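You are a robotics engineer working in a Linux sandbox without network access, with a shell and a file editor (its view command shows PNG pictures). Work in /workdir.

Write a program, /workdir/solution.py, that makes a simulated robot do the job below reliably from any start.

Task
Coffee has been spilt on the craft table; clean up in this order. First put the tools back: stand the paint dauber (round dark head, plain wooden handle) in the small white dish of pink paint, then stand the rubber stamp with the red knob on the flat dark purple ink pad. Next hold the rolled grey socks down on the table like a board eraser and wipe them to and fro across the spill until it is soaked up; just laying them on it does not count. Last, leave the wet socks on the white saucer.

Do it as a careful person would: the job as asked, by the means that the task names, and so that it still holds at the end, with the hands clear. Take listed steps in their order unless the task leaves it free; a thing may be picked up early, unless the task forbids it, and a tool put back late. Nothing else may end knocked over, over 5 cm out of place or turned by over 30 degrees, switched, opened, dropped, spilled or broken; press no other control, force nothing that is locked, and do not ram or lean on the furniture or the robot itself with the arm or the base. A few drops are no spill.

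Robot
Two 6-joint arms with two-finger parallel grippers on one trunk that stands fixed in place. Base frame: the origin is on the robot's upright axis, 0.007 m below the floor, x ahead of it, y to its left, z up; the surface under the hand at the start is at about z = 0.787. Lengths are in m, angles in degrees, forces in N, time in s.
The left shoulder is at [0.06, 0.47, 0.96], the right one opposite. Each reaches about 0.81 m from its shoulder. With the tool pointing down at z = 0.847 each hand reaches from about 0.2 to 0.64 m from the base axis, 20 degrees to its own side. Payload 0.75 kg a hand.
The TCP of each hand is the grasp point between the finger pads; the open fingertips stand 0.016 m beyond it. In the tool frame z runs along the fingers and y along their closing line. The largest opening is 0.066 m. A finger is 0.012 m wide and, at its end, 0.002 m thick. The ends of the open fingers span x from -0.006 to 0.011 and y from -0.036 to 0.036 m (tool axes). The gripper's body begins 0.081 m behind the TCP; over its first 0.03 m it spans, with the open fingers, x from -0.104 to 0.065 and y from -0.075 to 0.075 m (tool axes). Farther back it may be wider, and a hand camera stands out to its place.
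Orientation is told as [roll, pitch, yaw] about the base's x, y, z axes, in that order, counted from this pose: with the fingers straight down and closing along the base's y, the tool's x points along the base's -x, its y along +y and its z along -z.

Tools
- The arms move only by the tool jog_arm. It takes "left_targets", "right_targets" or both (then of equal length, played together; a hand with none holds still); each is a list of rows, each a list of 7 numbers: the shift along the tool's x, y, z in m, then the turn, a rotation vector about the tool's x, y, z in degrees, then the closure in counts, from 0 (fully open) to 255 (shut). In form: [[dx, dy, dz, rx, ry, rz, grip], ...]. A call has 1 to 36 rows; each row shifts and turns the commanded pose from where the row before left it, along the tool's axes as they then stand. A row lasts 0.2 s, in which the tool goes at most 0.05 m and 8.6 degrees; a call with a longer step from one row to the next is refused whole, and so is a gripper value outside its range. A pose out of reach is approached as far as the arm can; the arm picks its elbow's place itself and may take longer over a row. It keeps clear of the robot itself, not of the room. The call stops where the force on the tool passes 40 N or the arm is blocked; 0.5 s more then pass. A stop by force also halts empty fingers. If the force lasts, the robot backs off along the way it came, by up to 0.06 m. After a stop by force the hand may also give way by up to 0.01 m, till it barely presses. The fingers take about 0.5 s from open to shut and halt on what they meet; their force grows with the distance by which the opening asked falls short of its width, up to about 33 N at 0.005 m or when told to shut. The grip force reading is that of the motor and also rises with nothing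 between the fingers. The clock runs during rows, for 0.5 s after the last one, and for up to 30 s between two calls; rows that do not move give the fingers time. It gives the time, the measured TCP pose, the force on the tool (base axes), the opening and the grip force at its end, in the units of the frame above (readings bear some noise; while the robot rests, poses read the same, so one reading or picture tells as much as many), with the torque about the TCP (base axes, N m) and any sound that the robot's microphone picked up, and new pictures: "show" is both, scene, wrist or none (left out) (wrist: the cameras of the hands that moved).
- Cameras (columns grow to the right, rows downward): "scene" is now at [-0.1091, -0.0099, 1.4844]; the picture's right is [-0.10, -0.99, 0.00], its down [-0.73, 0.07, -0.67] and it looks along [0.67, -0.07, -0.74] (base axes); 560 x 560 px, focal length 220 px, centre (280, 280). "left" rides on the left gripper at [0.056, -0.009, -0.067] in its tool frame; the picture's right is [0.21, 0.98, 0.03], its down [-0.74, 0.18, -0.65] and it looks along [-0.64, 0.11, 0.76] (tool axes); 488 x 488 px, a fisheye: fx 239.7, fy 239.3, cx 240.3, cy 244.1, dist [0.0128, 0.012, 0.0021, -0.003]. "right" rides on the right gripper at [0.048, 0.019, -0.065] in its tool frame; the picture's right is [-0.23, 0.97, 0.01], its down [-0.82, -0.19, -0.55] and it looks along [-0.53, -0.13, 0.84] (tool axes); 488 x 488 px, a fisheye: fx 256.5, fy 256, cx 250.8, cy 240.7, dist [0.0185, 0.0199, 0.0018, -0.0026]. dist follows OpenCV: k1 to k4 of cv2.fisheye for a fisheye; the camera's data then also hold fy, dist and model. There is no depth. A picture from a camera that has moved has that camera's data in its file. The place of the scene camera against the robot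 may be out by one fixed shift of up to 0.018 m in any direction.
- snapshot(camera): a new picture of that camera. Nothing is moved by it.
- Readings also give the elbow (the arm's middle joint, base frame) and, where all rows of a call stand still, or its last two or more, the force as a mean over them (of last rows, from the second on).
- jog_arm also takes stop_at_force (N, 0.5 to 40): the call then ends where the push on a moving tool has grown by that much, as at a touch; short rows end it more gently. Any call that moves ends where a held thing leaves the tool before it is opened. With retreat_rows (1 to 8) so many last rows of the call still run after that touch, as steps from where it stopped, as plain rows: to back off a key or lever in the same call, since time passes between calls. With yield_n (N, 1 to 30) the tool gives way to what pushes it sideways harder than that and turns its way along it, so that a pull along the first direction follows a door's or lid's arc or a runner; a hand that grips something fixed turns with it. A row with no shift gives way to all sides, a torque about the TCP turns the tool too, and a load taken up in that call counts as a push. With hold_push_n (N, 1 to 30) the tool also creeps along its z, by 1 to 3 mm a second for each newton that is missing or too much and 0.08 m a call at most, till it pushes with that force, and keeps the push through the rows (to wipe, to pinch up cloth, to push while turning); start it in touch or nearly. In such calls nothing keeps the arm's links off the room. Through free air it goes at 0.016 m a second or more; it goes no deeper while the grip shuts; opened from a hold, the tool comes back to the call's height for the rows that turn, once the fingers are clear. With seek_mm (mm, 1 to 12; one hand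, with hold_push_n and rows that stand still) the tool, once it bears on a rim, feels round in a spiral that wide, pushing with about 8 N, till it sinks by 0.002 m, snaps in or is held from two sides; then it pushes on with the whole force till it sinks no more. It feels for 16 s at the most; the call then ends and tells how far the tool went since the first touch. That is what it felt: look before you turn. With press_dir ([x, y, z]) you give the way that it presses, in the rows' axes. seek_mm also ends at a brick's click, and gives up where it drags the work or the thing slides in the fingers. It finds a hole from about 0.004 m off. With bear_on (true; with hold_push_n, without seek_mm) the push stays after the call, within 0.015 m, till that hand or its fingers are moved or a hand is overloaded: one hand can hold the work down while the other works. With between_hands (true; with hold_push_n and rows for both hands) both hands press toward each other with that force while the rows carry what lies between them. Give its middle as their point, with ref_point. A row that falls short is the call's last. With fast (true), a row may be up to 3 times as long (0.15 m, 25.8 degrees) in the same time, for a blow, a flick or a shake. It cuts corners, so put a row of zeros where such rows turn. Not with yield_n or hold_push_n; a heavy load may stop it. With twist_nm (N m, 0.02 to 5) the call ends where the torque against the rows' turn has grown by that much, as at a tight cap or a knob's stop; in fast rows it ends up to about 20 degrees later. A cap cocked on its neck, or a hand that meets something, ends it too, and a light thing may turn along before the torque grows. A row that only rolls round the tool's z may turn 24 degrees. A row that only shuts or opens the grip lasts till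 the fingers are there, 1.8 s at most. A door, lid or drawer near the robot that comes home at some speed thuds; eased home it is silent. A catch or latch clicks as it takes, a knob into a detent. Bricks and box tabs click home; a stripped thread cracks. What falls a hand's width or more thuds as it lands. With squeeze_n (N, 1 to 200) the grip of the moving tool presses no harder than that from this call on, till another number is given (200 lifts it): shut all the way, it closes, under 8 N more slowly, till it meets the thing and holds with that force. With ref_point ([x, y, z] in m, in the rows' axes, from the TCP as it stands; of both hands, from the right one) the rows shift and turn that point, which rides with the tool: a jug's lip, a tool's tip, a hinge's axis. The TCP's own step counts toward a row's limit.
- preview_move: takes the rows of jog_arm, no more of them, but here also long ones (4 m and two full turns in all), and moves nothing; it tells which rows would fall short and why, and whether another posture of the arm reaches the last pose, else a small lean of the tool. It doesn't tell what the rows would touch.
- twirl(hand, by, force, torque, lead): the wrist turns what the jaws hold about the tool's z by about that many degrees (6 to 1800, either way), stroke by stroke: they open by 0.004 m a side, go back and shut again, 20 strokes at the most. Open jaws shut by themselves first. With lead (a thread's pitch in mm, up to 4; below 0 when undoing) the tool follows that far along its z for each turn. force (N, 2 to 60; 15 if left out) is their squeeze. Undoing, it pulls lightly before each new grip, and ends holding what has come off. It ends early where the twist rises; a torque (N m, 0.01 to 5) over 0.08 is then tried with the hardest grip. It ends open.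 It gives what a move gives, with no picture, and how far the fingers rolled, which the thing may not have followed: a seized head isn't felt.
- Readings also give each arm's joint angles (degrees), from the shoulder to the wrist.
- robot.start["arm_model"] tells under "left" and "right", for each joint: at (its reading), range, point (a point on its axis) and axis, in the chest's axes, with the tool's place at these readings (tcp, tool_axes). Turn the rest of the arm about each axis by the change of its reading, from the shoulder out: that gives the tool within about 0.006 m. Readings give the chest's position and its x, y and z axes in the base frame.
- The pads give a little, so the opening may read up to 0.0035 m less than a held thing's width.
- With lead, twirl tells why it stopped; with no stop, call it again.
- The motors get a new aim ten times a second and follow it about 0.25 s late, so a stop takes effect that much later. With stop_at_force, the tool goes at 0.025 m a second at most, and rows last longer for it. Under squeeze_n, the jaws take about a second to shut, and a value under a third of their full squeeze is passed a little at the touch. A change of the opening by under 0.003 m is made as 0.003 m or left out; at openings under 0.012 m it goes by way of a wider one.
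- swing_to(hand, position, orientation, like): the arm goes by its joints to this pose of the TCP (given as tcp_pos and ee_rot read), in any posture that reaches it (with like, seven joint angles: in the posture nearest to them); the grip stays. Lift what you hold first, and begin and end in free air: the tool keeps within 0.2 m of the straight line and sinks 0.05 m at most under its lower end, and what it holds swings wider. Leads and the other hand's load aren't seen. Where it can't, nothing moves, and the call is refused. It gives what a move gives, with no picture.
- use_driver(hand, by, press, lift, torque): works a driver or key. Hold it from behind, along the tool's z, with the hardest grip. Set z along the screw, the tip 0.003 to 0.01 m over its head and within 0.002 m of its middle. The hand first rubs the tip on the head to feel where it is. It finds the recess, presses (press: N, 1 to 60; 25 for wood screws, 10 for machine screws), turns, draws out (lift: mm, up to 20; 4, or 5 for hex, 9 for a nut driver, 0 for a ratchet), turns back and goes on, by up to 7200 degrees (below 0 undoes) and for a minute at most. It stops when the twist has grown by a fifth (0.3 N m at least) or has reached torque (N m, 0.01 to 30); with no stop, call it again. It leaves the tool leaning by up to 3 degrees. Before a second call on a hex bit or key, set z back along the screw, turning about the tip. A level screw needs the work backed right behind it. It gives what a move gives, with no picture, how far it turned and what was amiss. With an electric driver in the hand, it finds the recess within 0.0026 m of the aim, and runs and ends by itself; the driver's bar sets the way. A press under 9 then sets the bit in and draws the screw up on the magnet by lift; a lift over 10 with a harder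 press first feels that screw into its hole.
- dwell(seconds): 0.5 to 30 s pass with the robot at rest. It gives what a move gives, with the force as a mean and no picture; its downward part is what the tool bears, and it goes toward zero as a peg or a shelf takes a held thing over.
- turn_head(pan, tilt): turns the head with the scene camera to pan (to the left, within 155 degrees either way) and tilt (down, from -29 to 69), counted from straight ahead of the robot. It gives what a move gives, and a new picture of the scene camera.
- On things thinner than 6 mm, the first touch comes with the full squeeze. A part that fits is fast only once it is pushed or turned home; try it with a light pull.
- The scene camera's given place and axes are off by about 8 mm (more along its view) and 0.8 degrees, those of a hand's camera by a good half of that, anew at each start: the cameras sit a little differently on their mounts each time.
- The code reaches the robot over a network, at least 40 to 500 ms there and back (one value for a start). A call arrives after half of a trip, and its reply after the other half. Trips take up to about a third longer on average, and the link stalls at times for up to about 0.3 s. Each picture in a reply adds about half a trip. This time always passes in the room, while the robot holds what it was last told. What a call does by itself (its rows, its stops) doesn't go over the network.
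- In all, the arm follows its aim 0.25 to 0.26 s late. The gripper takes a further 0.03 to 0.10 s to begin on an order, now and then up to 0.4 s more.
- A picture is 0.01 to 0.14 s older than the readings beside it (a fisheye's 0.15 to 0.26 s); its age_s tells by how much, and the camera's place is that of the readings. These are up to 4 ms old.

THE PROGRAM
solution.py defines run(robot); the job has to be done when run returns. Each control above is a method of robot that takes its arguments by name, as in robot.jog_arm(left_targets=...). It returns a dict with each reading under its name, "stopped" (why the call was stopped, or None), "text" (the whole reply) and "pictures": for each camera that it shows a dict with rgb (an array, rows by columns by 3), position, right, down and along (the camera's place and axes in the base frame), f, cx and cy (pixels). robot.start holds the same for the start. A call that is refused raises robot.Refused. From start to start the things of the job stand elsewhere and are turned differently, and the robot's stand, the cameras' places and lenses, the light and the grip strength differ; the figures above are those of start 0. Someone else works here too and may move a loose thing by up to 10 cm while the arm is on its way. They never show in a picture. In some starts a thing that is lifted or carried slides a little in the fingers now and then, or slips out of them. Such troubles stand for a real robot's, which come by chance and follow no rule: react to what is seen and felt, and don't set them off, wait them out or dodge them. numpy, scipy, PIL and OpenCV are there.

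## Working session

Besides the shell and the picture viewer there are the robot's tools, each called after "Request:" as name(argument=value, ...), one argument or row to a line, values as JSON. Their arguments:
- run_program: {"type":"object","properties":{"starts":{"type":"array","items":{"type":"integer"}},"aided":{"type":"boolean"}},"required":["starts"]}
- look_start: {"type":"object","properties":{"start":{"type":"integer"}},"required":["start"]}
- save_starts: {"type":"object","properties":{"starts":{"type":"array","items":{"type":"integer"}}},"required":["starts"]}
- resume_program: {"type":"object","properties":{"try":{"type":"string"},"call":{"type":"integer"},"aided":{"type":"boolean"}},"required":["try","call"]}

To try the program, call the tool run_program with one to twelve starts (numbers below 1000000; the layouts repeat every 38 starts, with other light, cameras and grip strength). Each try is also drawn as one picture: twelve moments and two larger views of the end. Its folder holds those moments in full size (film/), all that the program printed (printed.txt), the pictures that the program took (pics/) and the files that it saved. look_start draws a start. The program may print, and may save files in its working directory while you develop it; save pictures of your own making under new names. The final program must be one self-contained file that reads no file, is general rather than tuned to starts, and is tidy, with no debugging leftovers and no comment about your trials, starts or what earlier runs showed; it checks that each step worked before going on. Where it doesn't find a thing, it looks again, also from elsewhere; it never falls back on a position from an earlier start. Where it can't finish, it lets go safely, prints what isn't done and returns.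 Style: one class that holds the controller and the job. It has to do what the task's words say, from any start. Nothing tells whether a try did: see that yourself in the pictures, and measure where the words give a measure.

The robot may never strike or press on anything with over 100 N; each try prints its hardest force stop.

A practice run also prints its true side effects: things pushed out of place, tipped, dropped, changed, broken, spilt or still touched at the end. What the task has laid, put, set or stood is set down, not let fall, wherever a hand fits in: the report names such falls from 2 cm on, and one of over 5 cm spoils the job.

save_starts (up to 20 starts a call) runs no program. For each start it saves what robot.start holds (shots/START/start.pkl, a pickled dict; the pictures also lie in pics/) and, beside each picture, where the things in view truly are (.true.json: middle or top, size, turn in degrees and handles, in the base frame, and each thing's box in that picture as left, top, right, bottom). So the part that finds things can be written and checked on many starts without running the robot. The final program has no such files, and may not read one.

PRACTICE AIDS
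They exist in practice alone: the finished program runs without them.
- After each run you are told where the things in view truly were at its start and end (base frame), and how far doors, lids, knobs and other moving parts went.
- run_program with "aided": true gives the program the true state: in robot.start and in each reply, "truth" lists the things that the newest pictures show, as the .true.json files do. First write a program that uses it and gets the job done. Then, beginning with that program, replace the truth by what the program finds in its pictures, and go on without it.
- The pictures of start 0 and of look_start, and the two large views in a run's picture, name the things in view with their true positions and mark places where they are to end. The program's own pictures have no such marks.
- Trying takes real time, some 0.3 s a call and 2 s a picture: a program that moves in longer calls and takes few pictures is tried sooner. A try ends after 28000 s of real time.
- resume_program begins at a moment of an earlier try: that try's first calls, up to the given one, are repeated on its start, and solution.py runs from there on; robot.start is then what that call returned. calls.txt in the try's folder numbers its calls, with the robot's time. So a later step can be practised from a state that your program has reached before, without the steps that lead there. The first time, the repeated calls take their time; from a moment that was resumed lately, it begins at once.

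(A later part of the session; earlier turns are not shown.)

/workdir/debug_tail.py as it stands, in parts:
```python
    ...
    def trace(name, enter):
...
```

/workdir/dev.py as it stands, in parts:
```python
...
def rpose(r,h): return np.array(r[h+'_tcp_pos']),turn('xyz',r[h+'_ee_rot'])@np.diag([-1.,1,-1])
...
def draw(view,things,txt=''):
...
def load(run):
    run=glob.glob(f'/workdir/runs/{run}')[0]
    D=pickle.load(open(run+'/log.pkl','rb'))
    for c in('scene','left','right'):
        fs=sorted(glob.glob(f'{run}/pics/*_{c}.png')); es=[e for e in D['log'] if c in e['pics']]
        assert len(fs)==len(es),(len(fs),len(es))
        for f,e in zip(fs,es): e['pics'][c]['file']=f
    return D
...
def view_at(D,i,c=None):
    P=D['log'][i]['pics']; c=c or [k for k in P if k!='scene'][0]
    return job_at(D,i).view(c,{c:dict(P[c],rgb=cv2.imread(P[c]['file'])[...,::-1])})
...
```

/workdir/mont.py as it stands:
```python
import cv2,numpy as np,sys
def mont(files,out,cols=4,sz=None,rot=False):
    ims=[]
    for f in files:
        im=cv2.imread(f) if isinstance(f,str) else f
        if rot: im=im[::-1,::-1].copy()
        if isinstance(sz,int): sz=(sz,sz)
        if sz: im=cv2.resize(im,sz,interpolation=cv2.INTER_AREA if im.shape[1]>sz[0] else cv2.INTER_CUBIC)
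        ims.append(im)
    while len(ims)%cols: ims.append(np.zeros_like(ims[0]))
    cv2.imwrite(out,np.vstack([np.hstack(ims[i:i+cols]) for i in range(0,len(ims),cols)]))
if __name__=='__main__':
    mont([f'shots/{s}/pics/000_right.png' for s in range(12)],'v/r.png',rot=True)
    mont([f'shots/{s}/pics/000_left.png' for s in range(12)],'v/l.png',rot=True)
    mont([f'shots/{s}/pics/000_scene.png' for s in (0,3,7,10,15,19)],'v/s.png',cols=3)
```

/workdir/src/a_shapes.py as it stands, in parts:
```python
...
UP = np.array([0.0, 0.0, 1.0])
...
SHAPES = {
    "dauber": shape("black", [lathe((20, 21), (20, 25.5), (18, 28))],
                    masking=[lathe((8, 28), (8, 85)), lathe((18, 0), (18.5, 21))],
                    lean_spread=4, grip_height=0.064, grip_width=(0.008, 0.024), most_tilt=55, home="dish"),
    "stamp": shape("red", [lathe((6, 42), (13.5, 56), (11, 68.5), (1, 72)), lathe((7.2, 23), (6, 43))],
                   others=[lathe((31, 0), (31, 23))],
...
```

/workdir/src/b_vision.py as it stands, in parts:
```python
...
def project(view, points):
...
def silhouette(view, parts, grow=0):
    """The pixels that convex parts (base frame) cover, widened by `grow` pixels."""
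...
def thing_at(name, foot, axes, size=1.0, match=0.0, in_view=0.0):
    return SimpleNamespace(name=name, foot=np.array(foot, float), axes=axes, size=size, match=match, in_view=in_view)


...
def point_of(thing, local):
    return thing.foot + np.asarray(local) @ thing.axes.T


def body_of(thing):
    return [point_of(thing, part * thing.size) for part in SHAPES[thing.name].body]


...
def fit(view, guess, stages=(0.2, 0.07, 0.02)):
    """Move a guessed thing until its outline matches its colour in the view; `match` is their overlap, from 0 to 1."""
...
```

```bash
cd /workdir && cat > t10.py <<'E'
from dev import *
import re
ims=[]
for run in sorted(glob.glob('runs/'+sys.argv[1]+'*')):
    name=run[5:]; L=open(run+'/trace.txt').read().split('\n'); D=None
    last=None
    for l in L:
        m=re.search(r'#(\d+) sight_again = <(dauber|stamp) \[(.*?)\] m([\d.]+)',l)
        if not m: continue
        D=D or load(name); i=int(m[1]); n=m[2]; h=[c for c in D['log'][i]['pics'] if c!='scene'][0]; r=D['log'][i]['r']
        cur=(i,n,h,np.array(m[3].split(),float))
        if r[h+'_opening']<.04:
            o=[]
            for (j,_,_,f) in (last,cur):
                v=view_at(D,j,h); t=fit(v,thing_at(n,f,np.eye(3))); tcp,tool=rpose(D['log'][j]['r'],h)
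                up=tool.T@t.axes[:,2]
                o.append(f"grip {((point_of(t,SHAPES[n].grip_height*UP*t.size)-tcp)@tool*1000).round()} foot {((t.foot-tcp)@tool*1000).round()} p{np.degrees(np.arctan2(-up[0],-up[2])):.0f} r{np.degrees(np.arcsin(up[1])):.0f} s{t.size:.2f} m{t.match:.2f}")
            print(name[4:],n[:3],h[0],' | '.join(o))
            if n=='stamp':
                im=draw(v,[t],name); mk=(v.masks['red']>.5).astype(np.uint8)[::-1,::-1].copy(); cv2.drawContours(im,cv2.findContours(mk,cv2.RETR_LIST,cv2.CHAIN_APPROX_NONE)[0],-1,(255,255,255),1); ims.append(im[80:400,80:400])
        else: last=cur
mont(ims[:8],'v/a.png',4,400)
E
python3 t10.py '00[45]'
```

```text
start10 dau r grip [ 4.  1. -7.] foot [15.  1. 56.] p10 r0 s1.00 m0.96 | grip [ 3. -1. -8.] foot [16. -1. 55.] p11 r0 s1.00 m0.97
start10 sta r grip [ 4.  2. -4.] foot [16.  1. 51.] p13 r1 s1.00 m0.99 | grip [  1.   2. -19.] foot [ 8.  7. 36.] p7 r-5 s1.00 m0.82
start10 sta r grip [ 1.  0. -4.] foot [11. -0. 51.] p10 r0 s1.00 m0.97 | grip [ 1. -0. -5.] foot [11.  1. 50.] p10 r-1 s1.00 m0.97
start2 dau r grip [ 3. -1. -7.] foot [28.  3. 52.] p23 r-4 s1.00 m0.97 | grip [ 3. -1. -6.] foot [30.  4. 51.] p25 r-4 s1.00 m0.97
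start2 sta r grip [ 2. -1. -6.] foot [24.  3. 45.] p24 r-4 s1.00 m0.98 | grip [ 1.  1. -6.] foot [26.  3. 44.] p27 r-2 s1.00 m0.97
start2 sta l grip [ 3.  0. -4.] foot [17.  0. 50.] p15 r-0 s1.00 m0.93 | grip [ 3. -1. -3.] foot [17.  1. 51.] p14 r-2 s1.00 m0.96
start6 dau r grip [-2.  2. -7.] foot [42. -1. 40.] p43 r2 s1.00 m0.94 | grip [-2. -1. -8.] foot [42. -1. 39.] p44 r0 s1.00 m0.88
start6 sta r grip [ 0. -1. -6.] foot [18. -0. 47.] p19 r-1 s1.00 m0.96 | grip [ 0. -0. -5.] foot [18. -1. 48.] p19 r0 s1.00 m0.97
start6 sta l grip [ 1. -0. -6.] foot [17.  2. 48.] p17 r-2 s1.00 m0.96 | grip [ 1. -0. -6.] foot [16.  3. 48.] p15 r-3 s1.00 m0.98
start1 dau l grip [ 0.  0. -6.] foot [47. -0. 38.] p46 r0 s1.00 m0.93 | grip [ 2.  0. -7.] foot [45. -1. 40.] p42 r1 s1.00 m0.95
start1 sta l grip [ 0. -1. -6.] foot [37. -0. 36.] p41 r-0 s1.00 m0.96 | grip [ 2. -0. -6.] foot [39.  0. 36.] p41 r-1 s1.00 m0.99
start14 dau r grip [ 1.  2. -7.] foot [27. -2. 52.] p24 r4 s1.00 m0.98 | grip [ 2. -0. -7.] foot [28. -3. 51.] p24 r2 s1.00 m0.97
start14 sta r grip [ 4.  3. -6.] foot [36. -1. 40.] p35 r5 s1.00 m0.97 | grip [  6.   3. -13.] foot [38. -7. 31.] p37 r11 s1.00 m0.84
start19 dau r grip [-2. -0. -7.] foot [26.  2. 51.] p26 r-2 s1.00 m0.96 | grip [ 3. -1. -8.] foot [29. -0. 51.] p24 r-1 s1.00 m0.97
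start4 dau r grip [-0.  1. -4.] foot [34. -0. 50.] p32 r1 s1.00 m0.95 | grip [-0.  0. -4.] foot [34. -1. 50.] p32 r1 s1.00 m0.95
start4 sta r grip [ 2.  1. -3.] foot [44.  0. 34.] p49 r1 s1.00 m0.98 | grip [ 3. -0. -5.] foot [42. -0. 36.] p44 r0 s1.00 m0.97
start7 dau r grip [ 1. -3. -7.] foot [33.  0. 49.] p30 r-3 s1.00 m0.96 | grip [  7.  -1. -12.] foot [34. -0. 46.] p25 r-1 s1.00 m0.98
start7 dau l grip [ -4.   0. -10.] foot [20. -5. 50.] p22 r4 s1.00 m0.96 | grip [-2.  1. -9.] foot [20. -1. 51.] p21 r1 s1.00 m0.97
start7 sta l grip [ 3.  3. -7.] foot [26. -2. 44.] p25 r6 s1.00 m0.98 | grip [ 2. -1. -7.] foot [27. -8. 43.] p26 r7 s1.00 m0.99
```

View /workdir/v/a.png

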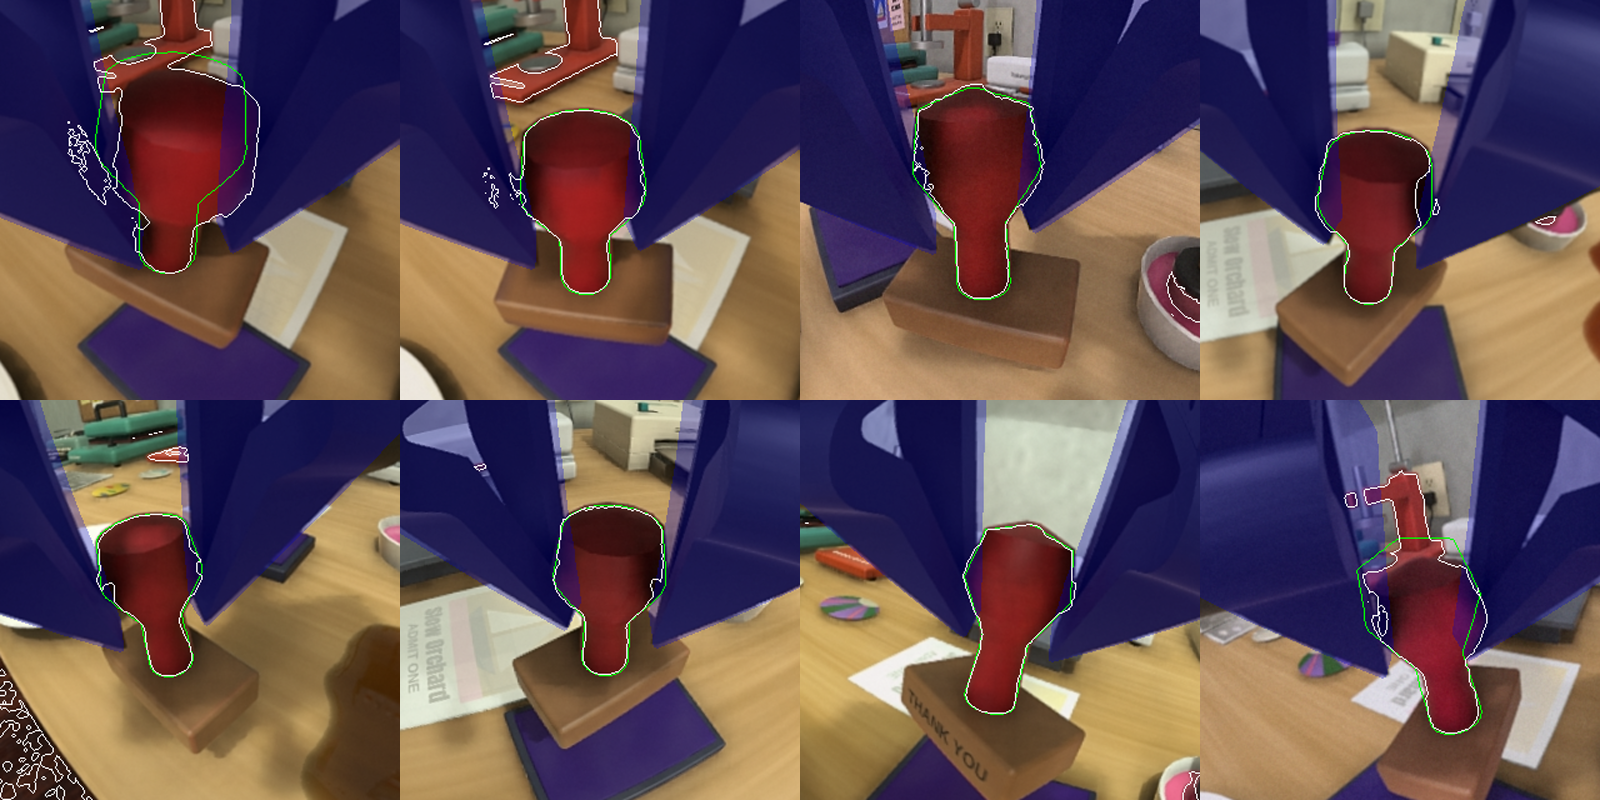

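```bash
cd /workdir && cat > t11.py <<'E'
from dev import *
import re
ims=[]
for run in sorted(glob.glob('runs/00[45]*')):
    name=run[5:]; L=open(run+'/trace.txt').read().split('\n'); D=load(name); got=[]
    for l in L:
        m=re.search(r'#(\d+) sight_again = <(dauber) \[(.*?)\] m([\d.]+)',l)
        if m: got.append((int(m[1]),np.array(m[3].split(),float)))
    for i,f in ([got[1],got[-1]] if got else []):
        v=view_at(D,i); t=fit(v,thing_at('dauber',f,np.eye(3))); F=SHAPES['dauber']
        cap,handle,foam=[silhouette(v,[p]) for p in body_of(t)]
        foam=ndimage.binary_erosion(foam&~cap&~handle&~v.hidden,iterations=2); handle=ndimage.binary_erosion(handle&~v.hidden,iterations=3)
        q=lambda m:' '.join(f"{np.percentile(a[m],[10,50,90]).round(r)}" for a,r in((v.hue,0),(v.sat,2),(v.value,2))) if m.any() else '-'
        if i==got[1][0]: print(name[4:],'foam',q(foam),'handle',q(handle),'wood',np.median(v.hue[v.masks['wood']>.5]).round(),v.wood_sat.round(2))
        x,y=project(v,point_of(t,F.centre)).astype(int); ims.append(cv2.getRectSubPix(v.rgb[...,::-1].copy(),(200,200),(int(x),int(y)))[::-1,::-1])
mont(ims,'v/a.png',8,200)
E
python3 t11.py
```

```text
start10 foam [35. 36. 36.] [0.39 0.4  0.41] [1.05 1.1  1.16] handle [20. 20. 21.] [0.44 0.56 0.57] [0.64 0.79 0.89] wood 31.0 0.44
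start2 foam [46. 47. 48.] [0.37 0.38 0.4 ] [0.91 1.03 1.09] handle [30. 31. 32.] [0.52 0.57 0.59] [0.55 0.69 0.75] wood 33.0 0.41
start6 foam [37. 38. 39.] [0.4  0.43 0.44] [0.74 0.91 1.04] handle [21. 22. 24.] [0.5  0.55 0.58] [0.54 0.65 0.72] wood 31.0 0.44
start1 foam [39. 40. 42.] [0.46 0.49 0.58] [0.51 0.74 0.92] handle [25. 26. 27.] [0.56 0.61 0.63] [0.47 0.65 0.77] wood 35.0 0.5
start14 foam [38. 40. 40.] [0.37 0.38 0.4 ] [0.79 0.93 1.  ] handle [23. 24. 25.] [0.45 0.52 0.55] [0.59 0.7  0.82] wood 32.0 0.44
start19 foam [39. 40. 40.] [0.39 0.4  0.42] [0.86 1.02 1.1 ] handle [23. 24. 25.] [0.52 0.56 0.59] [0.56 0.69 0.79] wood 30.0 0.42
start4 foam [39. 40. 41.] [0.41 0.43 0.44] [0.82 0.92 0.96] handle [24. 25. 26.] [0.56 0.59 0.61] [0.57 0.66 0.72] wood 28.0 0.42
start7 foam [36. 37. 38.] [0.38 0.39 0.42] [0.86 0.98 1.06] handle [21. 21. 23.] [0.5  0.53 0.54] [0.57 0.66 0.77] wood 33.0 0.46
```

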